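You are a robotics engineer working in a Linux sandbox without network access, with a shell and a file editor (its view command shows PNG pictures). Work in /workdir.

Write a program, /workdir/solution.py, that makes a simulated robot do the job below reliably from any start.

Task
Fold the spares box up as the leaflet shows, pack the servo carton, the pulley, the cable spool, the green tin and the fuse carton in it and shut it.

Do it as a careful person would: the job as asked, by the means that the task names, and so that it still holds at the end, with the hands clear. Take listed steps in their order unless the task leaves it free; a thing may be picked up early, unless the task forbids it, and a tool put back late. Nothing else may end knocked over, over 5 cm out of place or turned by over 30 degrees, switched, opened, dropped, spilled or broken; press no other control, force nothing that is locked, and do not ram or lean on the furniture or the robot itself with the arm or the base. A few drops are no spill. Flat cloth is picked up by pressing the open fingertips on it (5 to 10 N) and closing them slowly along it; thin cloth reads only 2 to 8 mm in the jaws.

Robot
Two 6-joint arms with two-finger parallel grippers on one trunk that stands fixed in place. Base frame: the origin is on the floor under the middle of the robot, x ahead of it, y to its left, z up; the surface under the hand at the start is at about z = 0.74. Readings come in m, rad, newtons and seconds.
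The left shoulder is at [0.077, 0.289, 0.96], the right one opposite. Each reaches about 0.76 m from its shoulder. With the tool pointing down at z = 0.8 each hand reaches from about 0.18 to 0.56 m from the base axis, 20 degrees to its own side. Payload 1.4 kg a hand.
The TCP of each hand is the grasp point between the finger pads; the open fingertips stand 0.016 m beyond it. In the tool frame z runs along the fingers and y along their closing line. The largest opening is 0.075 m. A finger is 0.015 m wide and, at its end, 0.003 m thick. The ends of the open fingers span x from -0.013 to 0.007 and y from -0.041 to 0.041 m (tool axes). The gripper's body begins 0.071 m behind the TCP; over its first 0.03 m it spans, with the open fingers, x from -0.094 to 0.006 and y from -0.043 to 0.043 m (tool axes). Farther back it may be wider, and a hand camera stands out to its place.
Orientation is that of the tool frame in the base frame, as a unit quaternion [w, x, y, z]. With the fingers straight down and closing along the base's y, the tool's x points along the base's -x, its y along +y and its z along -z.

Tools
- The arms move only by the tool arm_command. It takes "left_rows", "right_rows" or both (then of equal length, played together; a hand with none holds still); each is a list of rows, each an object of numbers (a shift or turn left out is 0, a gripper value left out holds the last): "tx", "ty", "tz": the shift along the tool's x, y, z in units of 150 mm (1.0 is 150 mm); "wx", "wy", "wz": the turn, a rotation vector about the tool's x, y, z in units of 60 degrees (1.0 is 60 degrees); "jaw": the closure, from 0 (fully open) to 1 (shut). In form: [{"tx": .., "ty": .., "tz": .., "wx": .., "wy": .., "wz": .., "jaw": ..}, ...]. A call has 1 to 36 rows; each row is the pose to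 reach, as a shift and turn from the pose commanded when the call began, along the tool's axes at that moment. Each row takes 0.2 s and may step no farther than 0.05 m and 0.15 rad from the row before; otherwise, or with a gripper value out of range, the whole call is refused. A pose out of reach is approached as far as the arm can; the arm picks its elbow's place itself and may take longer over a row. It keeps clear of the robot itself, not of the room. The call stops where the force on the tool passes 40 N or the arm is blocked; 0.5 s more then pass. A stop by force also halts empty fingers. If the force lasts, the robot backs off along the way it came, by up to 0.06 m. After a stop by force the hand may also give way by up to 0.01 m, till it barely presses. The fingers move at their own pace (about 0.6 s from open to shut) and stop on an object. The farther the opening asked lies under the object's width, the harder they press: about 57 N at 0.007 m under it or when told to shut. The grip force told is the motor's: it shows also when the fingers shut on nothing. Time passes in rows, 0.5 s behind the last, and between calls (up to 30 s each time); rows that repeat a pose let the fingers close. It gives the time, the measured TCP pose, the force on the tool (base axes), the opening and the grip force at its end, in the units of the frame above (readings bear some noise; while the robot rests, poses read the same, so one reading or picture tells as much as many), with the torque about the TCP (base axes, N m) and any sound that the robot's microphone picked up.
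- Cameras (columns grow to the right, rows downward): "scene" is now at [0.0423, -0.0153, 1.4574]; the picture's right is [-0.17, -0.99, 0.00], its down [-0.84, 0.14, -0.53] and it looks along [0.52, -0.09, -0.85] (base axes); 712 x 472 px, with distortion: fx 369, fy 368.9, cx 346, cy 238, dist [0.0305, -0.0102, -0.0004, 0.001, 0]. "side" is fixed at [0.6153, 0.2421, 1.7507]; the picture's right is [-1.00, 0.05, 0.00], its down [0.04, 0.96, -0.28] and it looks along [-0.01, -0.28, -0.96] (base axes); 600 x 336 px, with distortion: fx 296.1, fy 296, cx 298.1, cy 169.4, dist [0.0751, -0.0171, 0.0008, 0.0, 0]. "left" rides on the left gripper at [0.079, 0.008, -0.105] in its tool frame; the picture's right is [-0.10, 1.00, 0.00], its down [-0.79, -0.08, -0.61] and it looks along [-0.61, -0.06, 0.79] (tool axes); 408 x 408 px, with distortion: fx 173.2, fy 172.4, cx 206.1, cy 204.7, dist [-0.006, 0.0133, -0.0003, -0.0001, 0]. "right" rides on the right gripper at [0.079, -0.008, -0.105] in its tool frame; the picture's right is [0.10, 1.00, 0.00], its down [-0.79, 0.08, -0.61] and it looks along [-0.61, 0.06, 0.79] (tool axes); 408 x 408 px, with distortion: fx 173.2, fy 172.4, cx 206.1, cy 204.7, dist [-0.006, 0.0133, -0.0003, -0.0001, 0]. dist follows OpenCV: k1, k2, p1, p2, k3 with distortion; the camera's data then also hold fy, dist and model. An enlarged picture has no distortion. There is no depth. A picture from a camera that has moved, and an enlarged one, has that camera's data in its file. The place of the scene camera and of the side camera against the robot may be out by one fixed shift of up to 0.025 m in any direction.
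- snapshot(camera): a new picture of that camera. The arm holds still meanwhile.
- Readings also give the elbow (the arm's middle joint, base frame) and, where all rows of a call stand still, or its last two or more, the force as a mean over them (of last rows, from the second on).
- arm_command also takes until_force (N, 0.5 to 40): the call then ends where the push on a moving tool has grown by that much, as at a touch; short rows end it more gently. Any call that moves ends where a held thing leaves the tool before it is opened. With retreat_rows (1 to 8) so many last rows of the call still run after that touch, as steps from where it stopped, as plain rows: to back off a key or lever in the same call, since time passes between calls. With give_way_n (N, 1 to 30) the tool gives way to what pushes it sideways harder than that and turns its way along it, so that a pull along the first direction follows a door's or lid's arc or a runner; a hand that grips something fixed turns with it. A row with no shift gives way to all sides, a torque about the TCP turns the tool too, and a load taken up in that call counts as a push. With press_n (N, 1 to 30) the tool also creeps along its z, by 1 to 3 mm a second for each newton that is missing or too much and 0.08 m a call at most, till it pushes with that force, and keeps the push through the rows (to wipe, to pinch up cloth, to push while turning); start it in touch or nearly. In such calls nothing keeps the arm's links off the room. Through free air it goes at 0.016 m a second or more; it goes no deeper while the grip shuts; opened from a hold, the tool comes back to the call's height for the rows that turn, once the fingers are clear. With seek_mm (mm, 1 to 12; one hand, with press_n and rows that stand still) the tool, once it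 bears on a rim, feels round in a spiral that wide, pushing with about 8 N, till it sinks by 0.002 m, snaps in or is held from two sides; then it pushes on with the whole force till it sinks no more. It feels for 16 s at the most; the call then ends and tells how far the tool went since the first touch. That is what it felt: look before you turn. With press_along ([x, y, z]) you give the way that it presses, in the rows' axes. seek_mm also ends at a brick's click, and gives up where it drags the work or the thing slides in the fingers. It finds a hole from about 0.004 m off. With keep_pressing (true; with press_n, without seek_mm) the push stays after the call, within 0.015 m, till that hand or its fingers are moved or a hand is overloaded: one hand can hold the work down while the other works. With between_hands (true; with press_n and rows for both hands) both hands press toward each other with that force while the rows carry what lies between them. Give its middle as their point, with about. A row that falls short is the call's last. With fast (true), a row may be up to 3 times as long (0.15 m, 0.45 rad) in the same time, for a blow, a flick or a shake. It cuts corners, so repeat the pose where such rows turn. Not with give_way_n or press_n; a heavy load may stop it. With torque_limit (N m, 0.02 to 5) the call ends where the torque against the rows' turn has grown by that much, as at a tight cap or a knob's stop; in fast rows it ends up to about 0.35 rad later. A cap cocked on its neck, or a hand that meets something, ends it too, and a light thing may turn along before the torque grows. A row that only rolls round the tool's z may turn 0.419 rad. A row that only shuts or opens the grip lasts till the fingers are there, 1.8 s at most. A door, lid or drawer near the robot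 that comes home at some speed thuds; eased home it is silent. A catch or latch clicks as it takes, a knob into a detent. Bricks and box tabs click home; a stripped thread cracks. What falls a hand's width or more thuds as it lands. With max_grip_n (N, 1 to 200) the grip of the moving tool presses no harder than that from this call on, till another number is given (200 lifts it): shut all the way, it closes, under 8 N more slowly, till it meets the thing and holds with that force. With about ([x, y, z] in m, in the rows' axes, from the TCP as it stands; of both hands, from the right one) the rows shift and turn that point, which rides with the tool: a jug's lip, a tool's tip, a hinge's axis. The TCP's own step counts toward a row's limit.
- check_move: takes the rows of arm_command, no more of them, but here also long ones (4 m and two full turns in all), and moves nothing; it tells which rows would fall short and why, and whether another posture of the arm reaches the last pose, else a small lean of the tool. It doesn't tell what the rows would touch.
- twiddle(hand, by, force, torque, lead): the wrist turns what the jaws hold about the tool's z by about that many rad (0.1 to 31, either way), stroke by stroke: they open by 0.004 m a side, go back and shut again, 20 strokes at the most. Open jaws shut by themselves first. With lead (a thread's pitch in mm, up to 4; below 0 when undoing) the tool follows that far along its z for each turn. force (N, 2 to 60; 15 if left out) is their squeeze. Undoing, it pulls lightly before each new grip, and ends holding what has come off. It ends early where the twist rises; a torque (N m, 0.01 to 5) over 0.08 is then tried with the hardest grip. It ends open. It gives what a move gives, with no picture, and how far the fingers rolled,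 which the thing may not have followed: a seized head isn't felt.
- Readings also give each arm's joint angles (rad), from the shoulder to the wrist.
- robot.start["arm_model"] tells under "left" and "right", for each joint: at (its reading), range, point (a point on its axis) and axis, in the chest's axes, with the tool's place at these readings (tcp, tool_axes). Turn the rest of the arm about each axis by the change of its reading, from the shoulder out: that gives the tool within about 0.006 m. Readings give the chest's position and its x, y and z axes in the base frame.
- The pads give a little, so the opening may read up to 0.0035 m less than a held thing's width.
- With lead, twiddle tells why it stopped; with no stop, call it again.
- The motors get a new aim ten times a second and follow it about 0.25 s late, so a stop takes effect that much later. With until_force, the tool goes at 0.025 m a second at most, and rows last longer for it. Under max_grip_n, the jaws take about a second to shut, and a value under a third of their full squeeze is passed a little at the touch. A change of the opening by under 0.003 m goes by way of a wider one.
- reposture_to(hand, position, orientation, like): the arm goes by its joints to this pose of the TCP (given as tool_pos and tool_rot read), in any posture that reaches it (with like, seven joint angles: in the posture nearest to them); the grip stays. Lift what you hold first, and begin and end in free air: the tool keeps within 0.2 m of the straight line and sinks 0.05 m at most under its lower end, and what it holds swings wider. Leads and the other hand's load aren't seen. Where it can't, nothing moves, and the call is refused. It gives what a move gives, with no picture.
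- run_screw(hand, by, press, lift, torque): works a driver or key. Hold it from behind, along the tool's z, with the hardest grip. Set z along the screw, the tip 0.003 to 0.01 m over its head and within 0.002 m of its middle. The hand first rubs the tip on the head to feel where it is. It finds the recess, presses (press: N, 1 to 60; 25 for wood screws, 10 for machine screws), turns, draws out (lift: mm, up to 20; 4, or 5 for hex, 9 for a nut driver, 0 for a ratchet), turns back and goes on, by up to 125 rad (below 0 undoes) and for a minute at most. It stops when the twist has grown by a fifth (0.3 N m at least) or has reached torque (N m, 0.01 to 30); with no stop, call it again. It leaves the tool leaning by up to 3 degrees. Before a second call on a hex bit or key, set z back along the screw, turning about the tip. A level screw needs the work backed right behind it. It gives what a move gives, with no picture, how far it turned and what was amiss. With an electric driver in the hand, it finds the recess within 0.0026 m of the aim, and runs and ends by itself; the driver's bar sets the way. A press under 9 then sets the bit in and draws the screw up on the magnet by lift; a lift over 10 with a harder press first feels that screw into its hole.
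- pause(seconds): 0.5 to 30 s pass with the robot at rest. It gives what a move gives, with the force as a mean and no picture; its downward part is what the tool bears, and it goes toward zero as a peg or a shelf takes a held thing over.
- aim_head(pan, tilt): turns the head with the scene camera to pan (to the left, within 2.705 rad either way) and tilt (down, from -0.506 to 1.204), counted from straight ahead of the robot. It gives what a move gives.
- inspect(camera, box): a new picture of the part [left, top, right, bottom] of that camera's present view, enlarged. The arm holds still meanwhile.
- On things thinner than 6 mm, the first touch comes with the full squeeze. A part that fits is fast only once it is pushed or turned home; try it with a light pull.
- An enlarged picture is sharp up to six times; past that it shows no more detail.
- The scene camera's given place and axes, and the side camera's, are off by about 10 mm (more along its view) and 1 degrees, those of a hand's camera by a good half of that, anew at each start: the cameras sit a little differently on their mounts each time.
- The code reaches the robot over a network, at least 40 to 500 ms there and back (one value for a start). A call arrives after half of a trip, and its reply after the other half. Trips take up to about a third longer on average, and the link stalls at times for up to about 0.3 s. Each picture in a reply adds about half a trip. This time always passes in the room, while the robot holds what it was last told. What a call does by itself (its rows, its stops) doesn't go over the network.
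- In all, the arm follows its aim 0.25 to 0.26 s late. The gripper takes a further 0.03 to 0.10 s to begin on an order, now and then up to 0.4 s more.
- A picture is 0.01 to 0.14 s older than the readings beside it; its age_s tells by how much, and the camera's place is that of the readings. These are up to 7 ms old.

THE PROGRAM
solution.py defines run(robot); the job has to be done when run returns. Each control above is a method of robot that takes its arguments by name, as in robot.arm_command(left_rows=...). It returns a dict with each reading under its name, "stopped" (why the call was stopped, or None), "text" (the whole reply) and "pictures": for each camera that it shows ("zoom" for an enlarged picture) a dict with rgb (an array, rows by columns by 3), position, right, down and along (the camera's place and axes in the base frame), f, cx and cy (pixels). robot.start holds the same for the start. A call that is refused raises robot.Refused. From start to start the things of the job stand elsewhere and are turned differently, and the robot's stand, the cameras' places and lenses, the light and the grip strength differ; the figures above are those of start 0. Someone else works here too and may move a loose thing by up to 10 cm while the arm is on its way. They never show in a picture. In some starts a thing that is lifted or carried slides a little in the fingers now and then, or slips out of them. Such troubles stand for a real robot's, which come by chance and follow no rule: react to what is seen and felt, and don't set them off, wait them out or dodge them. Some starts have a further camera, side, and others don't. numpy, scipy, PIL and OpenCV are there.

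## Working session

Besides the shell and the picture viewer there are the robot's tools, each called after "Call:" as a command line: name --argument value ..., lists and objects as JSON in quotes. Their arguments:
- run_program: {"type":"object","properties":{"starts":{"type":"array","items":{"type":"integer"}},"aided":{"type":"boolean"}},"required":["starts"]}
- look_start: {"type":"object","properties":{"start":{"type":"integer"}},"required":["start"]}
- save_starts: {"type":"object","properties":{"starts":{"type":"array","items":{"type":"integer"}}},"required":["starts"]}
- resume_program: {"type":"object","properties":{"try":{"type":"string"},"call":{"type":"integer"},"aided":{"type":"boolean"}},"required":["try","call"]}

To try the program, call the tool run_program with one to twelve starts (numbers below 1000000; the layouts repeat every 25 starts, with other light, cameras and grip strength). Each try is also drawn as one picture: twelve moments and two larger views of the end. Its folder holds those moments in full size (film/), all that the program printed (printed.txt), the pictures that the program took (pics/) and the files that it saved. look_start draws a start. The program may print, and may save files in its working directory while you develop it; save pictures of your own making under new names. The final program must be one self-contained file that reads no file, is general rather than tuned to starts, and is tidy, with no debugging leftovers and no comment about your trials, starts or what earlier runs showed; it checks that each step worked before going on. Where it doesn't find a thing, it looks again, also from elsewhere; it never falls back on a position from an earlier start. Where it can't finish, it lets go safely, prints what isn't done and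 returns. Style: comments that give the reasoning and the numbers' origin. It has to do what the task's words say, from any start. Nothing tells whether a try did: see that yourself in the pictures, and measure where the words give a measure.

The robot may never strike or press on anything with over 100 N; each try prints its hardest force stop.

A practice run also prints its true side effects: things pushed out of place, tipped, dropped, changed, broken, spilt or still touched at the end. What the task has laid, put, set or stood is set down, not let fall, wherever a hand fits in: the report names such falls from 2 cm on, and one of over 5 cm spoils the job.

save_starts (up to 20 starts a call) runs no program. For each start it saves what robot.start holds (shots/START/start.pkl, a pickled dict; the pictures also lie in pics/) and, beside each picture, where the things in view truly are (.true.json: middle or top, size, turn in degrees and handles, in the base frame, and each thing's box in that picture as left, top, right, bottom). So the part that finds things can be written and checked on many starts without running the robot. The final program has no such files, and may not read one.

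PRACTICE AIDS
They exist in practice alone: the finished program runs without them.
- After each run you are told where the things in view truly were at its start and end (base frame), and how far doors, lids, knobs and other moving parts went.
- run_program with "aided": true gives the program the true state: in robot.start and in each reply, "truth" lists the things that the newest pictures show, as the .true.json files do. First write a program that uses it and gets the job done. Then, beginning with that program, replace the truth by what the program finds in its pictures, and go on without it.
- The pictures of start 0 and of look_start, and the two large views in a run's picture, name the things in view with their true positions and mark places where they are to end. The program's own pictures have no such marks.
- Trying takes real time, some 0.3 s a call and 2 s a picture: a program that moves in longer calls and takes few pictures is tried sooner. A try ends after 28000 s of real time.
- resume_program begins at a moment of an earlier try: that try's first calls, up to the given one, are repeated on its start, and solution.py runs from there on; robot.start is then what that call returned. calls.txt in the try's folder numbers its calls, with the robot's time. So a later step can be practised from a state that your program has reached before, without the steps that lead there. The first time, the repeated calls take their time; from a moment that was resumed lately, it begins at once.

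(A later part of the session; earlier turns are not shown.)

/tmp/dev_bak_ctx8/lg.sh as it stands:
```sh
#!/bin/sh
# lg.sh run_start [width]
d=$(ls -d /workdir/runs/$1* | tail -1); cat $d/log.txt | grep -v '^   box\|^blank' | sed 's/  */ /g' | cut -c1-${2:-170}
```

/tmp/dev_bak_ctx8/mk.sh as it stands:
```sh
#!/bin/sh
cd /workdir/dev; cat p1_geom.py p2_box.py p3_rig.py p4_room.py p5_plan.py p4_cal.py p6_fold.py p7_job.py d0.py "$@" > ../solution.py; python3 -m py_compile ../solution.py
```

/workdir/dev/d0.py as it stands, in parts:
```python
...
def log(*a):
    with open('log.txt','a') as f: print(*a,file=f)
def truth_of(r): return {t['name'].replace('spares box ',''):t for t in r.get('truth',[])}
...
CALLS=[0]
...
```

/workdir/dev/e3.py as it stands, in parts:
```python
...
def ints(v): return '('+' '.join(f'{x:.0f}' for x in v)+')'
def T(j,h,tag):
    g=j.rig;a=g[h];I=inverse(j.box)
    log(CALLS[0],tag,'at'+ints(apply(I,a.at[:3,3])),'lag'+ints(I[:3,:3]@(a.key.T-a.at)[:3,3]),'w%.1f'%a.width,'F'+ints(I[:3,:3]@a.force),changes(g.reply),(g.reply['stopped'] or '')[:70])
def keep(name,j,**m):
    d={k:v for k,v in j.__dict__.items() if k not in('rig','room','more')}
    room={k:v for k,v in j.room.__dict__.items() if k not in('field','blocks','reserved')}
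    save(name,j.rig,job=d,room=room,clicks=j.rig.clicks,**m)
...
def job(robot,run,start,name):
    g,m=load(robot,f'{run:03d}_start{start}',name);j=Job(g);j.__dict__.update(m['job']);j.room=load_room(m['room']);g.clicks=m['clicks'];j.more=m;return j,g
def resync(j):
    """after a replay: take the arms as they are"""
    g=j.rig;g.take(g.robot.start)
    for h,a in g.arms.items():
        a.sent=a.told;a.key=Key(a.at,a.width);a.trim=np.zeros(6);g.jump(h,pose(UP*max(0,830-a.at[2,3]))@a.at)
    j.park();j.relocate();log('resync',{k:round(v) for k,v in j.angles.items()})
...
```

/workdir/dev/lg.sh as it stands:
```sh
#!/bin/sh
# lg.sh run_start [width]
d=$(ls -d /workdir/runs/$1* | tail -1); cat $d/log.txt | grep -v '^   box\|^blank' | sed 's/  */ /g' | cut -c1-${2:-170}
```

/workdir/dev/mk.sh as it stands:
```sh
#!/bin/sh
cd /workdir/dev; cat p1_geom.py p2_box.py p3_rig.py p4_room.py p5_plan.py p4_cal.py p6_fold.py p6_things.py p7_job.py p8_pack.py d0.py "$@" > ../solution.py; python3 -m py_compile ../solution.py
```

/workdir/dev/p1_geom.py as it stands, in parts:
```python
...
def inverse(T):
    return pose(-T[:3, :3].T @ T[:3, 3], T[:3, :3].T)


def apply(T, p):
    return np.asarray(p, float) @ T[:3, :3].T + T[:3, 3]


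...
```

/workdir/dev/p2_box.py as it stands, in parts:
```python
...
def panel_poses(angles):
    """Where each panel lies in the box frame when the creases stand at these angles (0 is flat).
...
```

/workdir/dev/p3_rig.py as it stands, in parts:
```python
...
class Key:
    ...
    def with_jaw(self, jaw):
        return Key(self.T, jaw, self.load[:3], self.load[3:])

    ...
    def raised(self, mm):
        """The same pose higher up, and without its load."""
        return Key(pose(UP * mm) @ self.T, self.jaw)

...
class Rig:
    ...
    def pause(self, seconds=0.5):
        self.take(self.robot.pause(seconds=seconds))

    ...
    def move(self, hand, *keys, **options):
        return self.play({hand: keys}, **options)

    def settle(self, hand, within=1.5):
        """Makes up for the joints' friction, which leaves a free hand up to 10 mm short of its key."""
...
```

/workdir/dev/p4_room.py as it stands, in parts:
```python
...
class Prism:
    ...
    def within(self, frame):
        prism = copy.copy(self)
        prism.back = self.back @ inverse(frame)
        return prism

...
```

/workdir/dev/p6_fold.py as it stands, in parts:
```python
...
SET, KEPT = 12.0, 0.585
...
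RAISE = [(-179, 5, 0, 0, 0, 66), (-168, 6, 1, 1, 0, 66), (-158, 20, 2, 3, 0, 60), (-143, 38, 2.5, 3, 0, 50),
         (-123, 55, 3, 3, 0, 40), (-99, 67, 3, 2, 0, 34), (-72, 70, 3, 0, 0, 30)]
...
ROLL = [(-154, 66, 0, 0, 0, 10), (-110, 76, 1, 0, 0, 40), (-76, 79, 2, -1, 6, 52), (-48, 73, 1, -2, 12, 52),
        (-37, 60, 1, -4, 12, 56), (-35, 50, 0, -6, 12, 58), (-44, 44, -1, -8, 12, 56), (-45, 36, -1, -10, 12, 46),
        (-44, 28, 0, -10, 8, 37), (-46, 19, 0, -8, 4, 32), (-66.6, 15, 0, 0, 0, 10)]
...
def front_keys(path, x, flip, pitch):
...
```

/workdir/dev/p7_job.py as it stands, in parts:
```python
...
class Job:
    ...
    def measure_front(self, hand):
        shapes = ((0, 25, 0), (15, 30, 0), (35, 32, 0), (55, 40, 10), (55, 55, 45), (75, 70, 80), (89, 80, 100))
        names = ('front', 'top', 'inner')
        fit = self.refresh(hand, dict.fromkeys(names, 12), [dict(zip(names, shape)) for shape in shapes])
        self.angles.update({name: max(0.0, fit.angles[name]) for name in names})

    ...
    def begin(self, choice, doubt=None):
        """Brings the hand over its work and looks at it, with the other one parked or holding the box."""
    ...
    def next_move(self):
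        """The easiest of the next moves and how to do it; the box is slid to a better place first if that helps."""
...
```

```bash
cd /workdir/dev; cat > t32.py <<'E'
import sys,re,glob
# front attempts: running crease state at each logged key
for d in sys.argv[2:]:
    f=glob.glob(f'/workdir/runs/{sys.argv[1]}_start{d}/log.txt')[0];S={};on=False;out=[]
    for l in open(f):
        for k,v in re.findall(r'\b([a-z]+)=(-?\d+)',l): S[k]=int(v)
        if l.startswith('== front'): on=True;out.append('\n'+d+' '+' '.join(l.split()[2:4])+':')
        elif l.startswith('==') or l.startswith('FAILED'): on=False
        m=re.match(r'\d+ (lifted|key \d|down|closed|pinched|RATCHET \S+ \S+ clicks \d|left) at\((\S+) (\S+) (\S+)\).* w(\S+) F\(\S+ (\S+) (\S+)\)',l)
        if on and m:
            t=m[1].replace('key ','k').replace('RATCHET ','R').replace(' clicks ','c').replace(' ','/')
            pos=f'({m[2]})' if t=='lifted' else f'({m[3]},{m[4]},w{float(m[5]):.0f})' if t[0] in 'dc' or t in('k6',) else ''
            out.append(f"{t[:2] if t[0] in 'ldcp' else t}{pos}{S.get('fw',0)},{S.get('wt',0)},{S.get('iw',0)}"+('!' if 'stopped' in l else ''))
    print(' '.join(out),end='')
print()
E
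python3 t32.py 059 16 17 9 15 6 11 21 3 | sed 's/k[12][0-9]*,[0-9-]*,[0-9-]* //g'
```

```text
16 right 16: li(33)37,27,4 k382,46,9 k494,51,11 k594,60,14 k6(-70,43,w56)91,72,14 k789,87,14 do(-59,39,w35)89,87,18 cl(-72,40,w14)89,71,87! do(-71,5,w34)89,66,80! cl(-76,10,w10)89,71,108! pi89,71,108 R8/0c089,71,108 R14/0c089,76,104 R24/0c089,76,104 R12/-8c089,74,107 R14/15c089,71,96 R8/0c089,70,107 R14/0c089,68,112 le51,46,65 
16 right 16: k374,49,71 k474,49,71 do(-60,34,w38)82,7,113 cl(-59,40,w36)85,-2,121 do(-76,25,w44)55,24,86 cl(-76,26,w44)57,24,86 pi57,24,86 le57,18,86 
16 right 19: k353,18,70 k449,18,70 do(-88,5,w31)51,18,70 cl(-83,20,w10)76,10,23! pi82,6,16 R8/0c082,2,12 le51,17,33 
16 right 17:
17 left 19: li(2)38,28,1 k382,47,6 k493,54,9 k593,60,13 k6(-71,37,w56)89,84,13 k785,94,16 do(-62,32,w34)85,88,30 cl(-70,32,w14)89,97,62 do(-62,3,w33)89,88,59 cl(-70,5,w12)89,70,106 pi89,70,108 R8/0c089,74,96 R14/0c089,74,99 R24/0c089,70,109 R12/-8c091,70,103 R14/15c091,72,98 R8/0c091,72,98 R14/0c091,72,100 le52,50,62 
17 left 17: 
17 left 17: k358,42,64 
17 left 16: k358,45,64
9 right 18: li(-2)37,27,1 k388,40,4 k492,44,13 k592,56,23 k6(-74,37,w56)88,85,23 k788,98,27 do(-63,16,w32)88,98,46 cl(-68,16,w20)88,93,67 pi88,93,67 le50,54,42 
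9 right 15: k348,54,42 k450,54,42 do(-83,5,w32)56,42,36 cl(-81,18,w11)75,14,21 pi78,11,21 R8/0c084,4,15 R14/0c090,-4,10 le57,19,28 
9 left 15: k381,37,40 k491,37,51 k591,40,57 k6(-83,23,w57)87,62,74 k787,78,78 do(-75,4,w32)87,78,78 cl(-80,7,w10)90,70,108 pi90,70,108 R8/0c090,68,111 R14/0c090,68,113 R24/0c090,66,114 R12/-8c090,63,116 R14/15c090,60,110 R8/0c090,63,116 R14/0c090,63,116 le52,33,70 
9 left 13: k352,33,70 k446,33,70 do(-90,6,w33)51,31,63 cl(-85,21,w10)76,12,21! pi83,5,15 le52,21,36
15 right 19: li(2)36,26,2 k388,41,6 k494,52,12 k594,60,15 k6(-71,46,w57)94,66,15 k791,85,17 do(-59,38,w34)91,85,20 cl(-70,35,w14)89,96,62 do(-63,8,w33)89,86,60 cl(-71,7,w11)89,70,107 pi89,70,107 R8/0c089,70,107 R14/0c089,70,111 R24/0c089,70,111 R12/-8c091,70,105 R14/15c091,73,99 R8/0c091,73,99 R14/0c091,73,102 le52,48,63 
15 right 16: k374,51,73 k474,46,78 do(-61,29,w37)84,4,122 cl(-62,29,w31)89,0,130 do(-61,3,w32)89,46,104 cl(-71,5,w14)89,58,118! pi89,60,118 R8/0c089,60,118 R14/0c089,60,119 R24/0c089,60,119 R12/-8c089,60,119 R14/15c089,56,116 R8/0c089,59,118 R14/0c089,59,118 le51,29,73 
15 left 21: k347,29,73 k439,29,73 do(-90,5,w32)50,25,65 cl(-79,19,w10)79,8,21 pi79,8,21 R8/0c088,0,14 R14/0c090,-4,15 R24/0c088,-2,16 le56,18,39 
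15 left 14: li(-57)33,24,50 k342,24,50 k442,24,50 do(-87,6,w32)50,24,50 cl(-78,19,w11)76,11,22 pi76,11,22 R8/0c084,4,15 R14/0c087,0,15 R24/0c089,-5,14 le55,17,39
6 left 17: li(-62)40,30,1 k387,48,4 k493,58,11 k593,61,14 k6(-71,48,w56)93,65,17 k793,88,17 do(-61,36,w33)93,86,28 cl(-71,37,w13)89,97,60 do(-65,7,w32)89,92,60 cl(-74,9,w13)89,70,108! pi89,70,108 R8/0c089,70,102 R14/0c089,70,107 R24/0c089,73,108 R12/-8c089,70,109 R14/15c089,70,103 R8/0c089,70,103 R14/0c089,70,107 le52,50,62 
6 left 14: k374,53,68 k474,50,72 do(-61,35,w37)85,-6,126 cl(-62,40,w33)88,-6,128 do(-71,6,w32)88,52,110 cl(-73,8,w10)91,58,120! pi91,58,120 R8/0c091,60,118 R14/0c091,60,121 R24/0c091,58,121 R12/-8c091,59,119 R14/15c091,54,119 R8/0c091,60,119 R14/0c091,60,119 le52,23,73 
6 left 15: k352,23,73 k448,23,73 do(-87,5,w34)51,23,70 cl(-79,22,w12)78,6,26! pi82,4,20 R8/0c088,-6,17 R14/0c086,0,16 R24/0c089,-5,14 le52,16,34 
6 left 10:
11 left 19: li(-62)41,26,1 k322,24,1 k40,24,1 do(-87,5,w32)0,24,1 cl(-74,14,w10)12,24,1 pi12,24,1 le12,24,1 
11 left 15: li(-61)47,26,1 k389,38,6 k492,47,10 k592,58,14 k6(-67,46,w56)92,68,16 k789,89,16 do(-62,33,w34)89,80,42 cl(-70,35,w14)89,91,70 do(-64,12,w32)89,91,61 cl(-72,14,w10)89,70,108 pi89,70,108 R8/0c089,70,108 R14/0c089,72,100 R24/0c089,68,111 R12/-8c089,70,102 R14/15c089,68,98 R8/0c089,71,102 R14/0c089,68,111 le53,47,64 
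11 left 20: k377,47,64 k477,47,68 do(-60,38,w39)87,-3,117 cl(-60,46,w36)87,-11,123 do(-87,3,w32)55,14,63 cl(-76,22,w13)76,6,29! pi84,1,19 R8/0c090,-4,15 le52,11,35 
11 left 14: k352,15,43 k446,15,47 do(-91,8,w30)50,18,44 cl(-77,21,w14)73,9,28! pi82,4,17 R8/0c077,7,20 R14/0c087,-1,15 R24/0c088,-4,13 le52,14,32
21 right 14: li(3)38,25,1 k388,40,6 k494,52,10 k594,61,13 k6(-74,48,w57)94,66,13 k792,82,13 do(-61,43,w32)92,86,13 cl(-73,50,w10)85,86,8 do(-61,19,w32)91,99,42 cl(-67,16,w21)89,94,66 pi89,94,66 le52,53,55 
21 left 13: 
21 left 21: 
21 left 14:
3 right 17: li(3)38,26,1 k385,43,5 k493,51,10 k593,65,14 k6(-71,38,w56)87,89,14 k784,93,16 do(-64,17,w31)88,98,47 cl(-68,15,w20)88,93,68 pi88,93,68 le51,54,45 
3 right 15: k351,51,54 
3 left 21: k345,53,45 k439,53,45 do(-90,6,w32)50,48,40 cl(-83,18,w13)76,13,24 pi76,13,24 R8/0c076,11,24 R14/0c079,6,21 R24/0c088,-2,16 R12/-8c089,1,18 R14/15c078,-1,18 R8/0c078,6,20 R14/0c089,-5,17 le50,16,29 
3 left 13: k382,30,43 k494,30,46 k594,30,49 k6(-69,48,w56)94,32,53 k794,36,56 do(-58,48,w34)94,34,61 cl(-71,57,w9)81,43,51 do(-67,7,w33)88,80,78 cl(-71,8,w10)88,70,110! pi88,70,110 R8/0c090,68,112 R14/0c090,68,112 R24/0c090,67,113 R12/-8c090,67,113 R14/15c090,64,111 R8/0c090,67,113 R14/0c090,67,114 le53,34,67
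```

```bash
cd /workdir/dev; grep -n 'saved\|^== front\|place' ../runs/059_start9/log.txt | head -14; cat > e6.py <<'E'
EX_={}
def tab(j,h,tag):
    t=truth_of(j.rig.reply)
    for k in('front wall','wall top','inner wall','left front ear','right front ear','left side','right side'):
        if k in t: EX_[k]=t[k]['now']
    f,w,i=[EX_.get(k,0) for k in('front wall','wall top','inner wall')]
    p=apply(panel_poses(dict(front=f,top=w,inner=i))['inner'],[60,-175,1.5]);a=j.rig[h];I=inverse(j.box)
    log(CALLS[0],tag,f'{f:.1f},{w:.1f},{i:.1f} tab {p[1]:.1f} {p[2]:.1f} w{a.width:.1f}',ints(apply(I,a.at[:3,3])[1:]),'F'+ints((I[:3,:3]@a.force)[1:]),'g%.0f'%j.rig.reply[h+'_grip_force'],
        's',*[round(EX_.get(k,0)) for k in('left side','right side')],'c',j.rig.clicks,(j.rig.reply['stopped'] or '')[30:70])
def rolled(j,choice,hold=12):
    self=j
    rig, hand, arm, shape = self.rig, choice.hand, self.rig[choice.hand], choice.way.shape
    self.begin(choice)
    keys = [key.within(self.box) for key in front_keys(RAISE, *shape)]
    rig.move(hand, keys[0].raised(50), keys[0], step=12, hold=1, max_grip_n=200)
    rig.settle(hand)
    rig.move(hand, *keys[1:], step=6, hold=1)
    rig.pause(SET / 2)
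    start = front_keys(ROLL, *shape)[0].within(self.box)
    rig.move(hand, *[key.raised(0).with_jaw(30) for key in keys[-2:3:-1]], keys[4].raised(50).with_jaw(30), start.raised(30), hold=1)
    self.measure_front(hand);tab(j,hand,'lifted')
    keys = [key.within(self.box) for key in front_keys(ROLL, *shape)]
    rig.move(hand, keys[0].raised(30), keys[0], step=12, hold=1, max_grip_n=200)
    rig.settle(hand)
    for k, key in enumerate(keys[1:-2]):
        rig.move(hand, key, step=8, hold=1);tab(j,hand,f'key {k+1}')
    for _ in range(4):
        rig.move(hand, *keys[-3:-1], step=6, hold=1)
        short = arm.at[2, 3] - keys[-2].T[2, 3]
        tab(self, hand, 'down')
        if short<8: break
        rig.move(hand, keys[-1].raised(short), step=4, hold=2)
        tab(self, hand, 'closed')
        rig.move(hand, keys[-3].raised(short - 12), step=6)
    rig.pause(hold);tab(j,hand,'held')
def atter(j,choice):
    def at(z, width, jaw=None, fz=0, lean=0, y=0):
        return front_keys([(-78+width+y+1.5, z, 0, fz, lean, width)], *choice.way.shape)[0].with_jaw(width if jaw is None else jaw).within(j.box)
    return at
E
cat > e7.py <<'E'
@guarded
def run(robot):
    j,g=job(robot,59,9,'top');j.done.add('top');resync(j)
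    c=j.next_move();h=c.hand
    rolled(j,c);at=atter(j,c)
    keep('down',j,choice=(h,c.way.shape,c.hold.keys[1].jaw))
    g.move(h,at(9,30),step=5,hold=1);tab(j,h,'low')
    for w,z in((26,10),(22,13),(18,16),(15,18)):
        g.move(h,at(z,w),step=3,hold=2);tab(j,h,f'to {w}')
    for f in(6,10,16):
        g.move(h,at(16,10,0),hold=7,max_grip_n=f);tab(j,h,f'grip {f}')
        g.move(h,at(8,10,0,-f),step=2,hold=2);tab(j,h,f' slide')
        if g.clicks: break
        g.move(h,at(8,13),hold=2,max_grip_n=200);tab(j,h,f' open')
        g.move(h,at(16,13),hold=2);tab(j,h,f' up')
    log('DONE')
E
./mk.sh e3.py e6.py e7.py
```

```text
17:saved cal after call 46
43:saved right_side after call 80
44:place (440 -260 0) (22 20 17 11 10 20) evals 33 cost 461
81:saved left_side after call 131
93:saved left_front_ear after call 145
105:saved right_front_ear after call 157
106:place (440 -140 -180) (17 19 16 5) evals 57 cost 689
130:saved right_back_ear after call 191
142:saved left_back_ear after call 204
157:saved top after call 221
158:place (440 -220 0) (19 25 10 -inf 4) evals 49 cost 668
171:== front right 18 cost 0.0 (5.5, 0) t 729
199:== front right 15 cost 1.1 (5.5, 0) t 811
226:place (440 -60 -160) (16 19 -inf 2 20) evals 84 cost 683
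```

Call:
resume_program --try "059_start9" --call 221 --aided true

```text
start 9: the program ran to its end; ended at 693 s after 10 calls; force stops 2, the hardest at 40 N; side effects: none; picture: runs/060_start9/film.png
truly, at the start (base frame, m): spares box middle [0.461, -0.186, 0.741], turned -117.0 degrees; servo carton middle [0.34, 0.213, 0.757], turned 73.0 degrees; spares box inside top [0.462, -0.187, 0.743], turned -117.0 degrees; pulley middle [0.374, 0.306, 0.756], turned 73.0 degrees; cable spool middle [0.434, 0.181, 0.756], turned 73.0 degrees; green tin middle [0.489, 0.27, 0.756], turned 73.0 degrees; fuse carton middle [0.526, 0.162, 0.755], turned 73.0 degrees; spares box inner wall middle [0.326, -0.119, 0.741], turned to 0.0 degrees (shut 90.0, open 0.0); spares tray middle [0.445, 0.23, 0.746], turned 73.0 degrees; spares box wall top middle [0.349, -0.13, 0.741], turned to -0.0 degrees (shut 90.0, open 0.0); spares box front wall middle [0.372, -0.141, 0.741], turned to -0.0 degrees (shut 90.0, open 0.0); spares box left front ear middle [0.429, -0.02, 0.741], turned to -0.0 degrees (shut 90.0, open 0.0); spares box right front ear middle [0.31, -0.26, 0.741], turned to -0.0 degrees (shut 90.0, open 0.0); spares box left side middle [0.521, -0.066, 0.741], turned to 0.0 degrees (shut 90.0, open 0.0); spares box right side middle [0.401, -0.306, 0.741], turned to 0.0 degrees (shut 90.0, open 0.0); spares box back wall middle [0.549, -0.23, 0.741], turned to -0.0 degrees (shut 90.0, open 0.0)
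truly, at the end (base frame, m): spares box middle [0.497, -0.28, 0.742], turned 1.0 degrees; servo carton middle [0.34, 0.213, 0.757], turned 73.0 degrees; spares box inside top [0.497, -0.278, 0.743], turned 1.0 degrees; pulley middle [0.374, 0.306, 0.756], turned 73.0 degrees; cable spool middle [0.434, 0.181, 0.756], turned 73.0 degrees; green tin middle [0.489, 0.27, 0.756], turned 73.0 degrees; fuse carton middle [0.526, 0.162, 0.755], turned 73.0 degrees; spares box back wall middle [0.494, -0.181, 0.742], turned to -0.0 degrees (shut 90.0, open 0.0); spares box left back ear middle [0.361, -0.185, 0.742], turned to 0.4 degrees (shut 90.0, open 0.0); spares box lid middle [0.492, -0.087, 0.741], turned to 0.0 degrees (shut 90.0, open 0.0); spares box left lid wing middle [0.368, -0.087, 0.742], turned to 0.3 degrees (shut 90.0, open 0.0); spares box left side middle [0.363, -0.283, 0.742], turned to 0.0 degrees (shut 90.0, open 0.0); spares box right back ear middle [0.61, -0.179, 0.764], turned to -0.5 degrees (shut 90.0, open 0.0); spares box right side middle [0.612, -0.277, 0.764], turned to 80.7 degrees (shut 90.0, open 0.0); spares box lid flap middle [0.49, 0.003, 0.743], turned to 4.7 degrees (shut 90.0, open 0.0); spares box right lid wing middle [0.616, -0.081, 0.742], turned to 0.1 degrees (shut 90.0, open 0.0)
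truly, parts that move: spares box inner wall turns from 90 (shut) to 0 (open) degrees: 0 at the start, 0 to 0 on the way, -0 at the end; spares box wall top turns from 90 (shut) to 0 (open) degrees: -0 at the start, -0 to -0 on the way, -0 at the end; spares box front wall turns from 90 (shut) to 0 (open) degrees: -0 at the start, -0 to 0.2 on the way, 0.1 at the end; spares box left front ear turns from 90 (shut) to 0 (open) degrees: -0 at the start, -0 to 0.3 on the way, 0.3 at the end; spares box right front ear turns from 90 (shut) to 0 (open) degrees: -0 at the start, -5.1 to -0 on the way, -0.5 at the end; spares box left side turns from 90 (shut) to 0 (open) degrees: 0 at the start, -0.1 to 0.2 on the way, 0 at the end; spares box right side turns from 90 (shut) to 0 (open) degrees: 0 at the start, 0 to 136.9 on the way, 80.7 at the end; spares box back wall turns from 90 (shut) to 0 (open) degrees: -0 at the start, -0.1 to 0.1 on the way, -0 at the end
```

```bash
cd /workdir/dev; ./lg.sh 060 150 | grep -v 'fit '
```

```text
resync {'right side': 80, 'left side': 20, 'left front ear': 68, 'right front ear': 83, 'right back ear': 85, 'left back ear': 90, 'top': 16, 'inner':
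place (440 -220 0) (20 25 10 -inf 4) evals 46 cost 6189382
CRASH Traceback (most recent call last):
 File "solution.py", line 2775, in run
 try: f(robot)
 File "solution.py", line 2825, in run
 c=j.next_move();h=c.hand
 File "solution.py", line 2140, in next_move
 self.slide(path)
 File "solution.py", line 2091, in slide
 raise Failed('no hand can slide the box on')
<run_path>.Failed: no hand can slide the box on
```

```bash
cd /workdir/runs; ls 060_start9 060_start9/pics | head -30; paste <(cut -d' ' -f1-4 059_start9/calls.txt | head -231) <(cut -d' ' -f2 060_start9/calls.txt) | awk 'NR%12==0 || (NR>78 && NR<96)'; cd ../dev; ./lg.sh 059_start9 140 | sed -n '24,44p'
```

```text
060_start9:
calls.txt
film
film.png
log.txt
pics
printed.txt
solution.py

060_start9/pics:
259_right.json
259_right.png
263_scene.json
263_scene.png
265_right.json
265_right.png
268_right.json
268_right.png
269_right.json
269_right.png
12 23.9 s arm_command	23.8
24 38.0 s snapshot	37.9
36 65.8 s arm_command	65.6
48 94.0 s snapshot	93.7
60 123.6 s snapshot	123.7
72 151.6 s arm_command	156.6
79 175.4 s arm_command	180.3
80 175.4 s snapshot	180.4
81 207.5 s arm_command	212.5
82 207.6 s snapshot	212.6
83 209.2 s arm_command	214.2
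84 211.6 s arm_command	216.5
85 212.6 s arm_command	217.5
86 220.5 s arm_command	225.4
87 221.2 s arm_command	226.1
88 222.0 s arm_command	226.9
89 224.6 s arm_command	229.5
90 224.7 s snapshot	229.6
91 227.3 s arm_command	232.2
92 227.3 s snapshot	232.2
93 228.7 s arm_command	233.6
94 233.7 s arm_command	236.8
95 236.0 s arm_command	239.1
96 237.4 s arm_command	240.7
108 262.0 s arm_command	262.5
120 286.2 s arm_command	286.3
132 350.2 s arm_command	350.7
144 385.8 s arm_command	386.3
156 445.5 s arm_command	446.0
168 507.3 s snapshot	507.7
180 537.0 s arm_command	537.4
192 576.2 s arm_command	576.6
204 609.8 s snapshot	610.2
216 649.4 s arm_command	647.7
228 712.1 s arm_command	684.5
 fit right 348 0.99 dz-0.3 rs81(2)
85 holds at(109 29 22) lag(2 1 0) w2.0 F(-0 -1 0) rs=90 
87 slid 13/13 at(6 97 21) lag(-2 -1 1) w2.0 F(-0 1 0) box (430 -270 742 -2 0) 
 fit right 355 0.96 dz-0.5 rs79(1)
== left side right 22 cost 0.0 None t 225
 fit right 617 1.0 dz-0.3 rs74(1) ls-0(1)
 rest 0 
95 stroke 67 at(-121 1 15) lag(1 -1 -0) w59.6 F(-6 0 21) ls=30 
 fit right 617 1.0 dz-0.0 rs74(1) ls8(1)
 rest 8 ls=9
101 stroke 62 at(-113 1 19) lag(-2 -1 1) w55.6 F(-9 -0 20) ls=56 
 fit right 575 0.99 dz-0.1 rs74(1) ls23(1)
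 rest 23 ls=24
107 stroke 56 at(-112 1 18) lag(3 -1 1) w45.9 F(2 -1 21) ls=76 box (428 -268 741 -2 0) 
109 held at(-113 1 17) lag(18 -1 -5) w37.1 F(-3 0 21) box (435 -268 741 -2 0) 
 fit right 542 0.99 dz-0.0 rs74(1) ls41(1)
 rest 41 ls=42 box (440 -269 742 -2 0)
114 stopped at(-115 -1 6) lag(0 0 0) w59.3 F(-1 1 26) stopped in row 13 (right hand): the force on the tool passed its limit
 fit right 562 1.0 dz-0.2 rs74(1) ls42(1)
 rest 42 
120 stroke 30 at(-97 5 12) lag(3 -5 -1) w27.4 F(-2 0 20) ls=113 rs=80 box (437 -269 741 -2 0) 
```

```bash
cd /workdir; ls dev; wc dev/p*.py
```

```text
a.png
b.png
base.py
cal1.py
cal2.py
cal3.py
cal4.pkl
cal4.py
cal5.py
counter.txt
d0.py
dbg.py
e1.py
e2.py
e3.py
e4.py
e5.py
e6.py
e7.py
ed.py
exp1.py
exp2.py
geo.py
kin.py
lg.sh
lib.py
lib_old.py
m0.png
m1.png
m18.png
m9.png
mk.sh
mm.py
mont.py
o1
o2
old
p1_geom.py
p2_box.py
p3_rig.py
p4_cal.py
p4_room.py
p5_plan.py
p6_fold.py
p6_things.py
p7_job.py
p8_pack.py
rect.png
rect.py
s3.py
s5.py
sim2.py
sim4.py
sm.sh
summ.py
t1.py
t10.py
t11.py
t12.py
t13.py
t14.py
t15.py
t16.py
t17.py
t18.py
t19.py
t2.py
t20.py
t21.py
t22.py
t23.py
t24.py
t25.py
t26.py
t27.py
t28.py
t29.py
t3.py
t30.py
t31.py
t32.py
t4.py
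t5.py
t6.py
t7.py
t8.py
t9.py
t_ik.py
top.py
vis0.py
   244   1328   8441 dev/p1_geom.py
   265   1764  12815 dev/p2_box.py
   193   1029   8693 dev/p3_rig.py
   153   1033   7813 dev/p4_cal.py
   177   1188   9069 dev/p4_room.py
   399   2644  20922 dev/p5_plan.py
   275   2485  16204 dev/p6_fold.py
   171   1525  10108 dev/p6_things.py
   565   3321  29720 dev/p7_job.py
   246   1450  13285 dev/p8_pack.py
  2688  17767 137070 total
```

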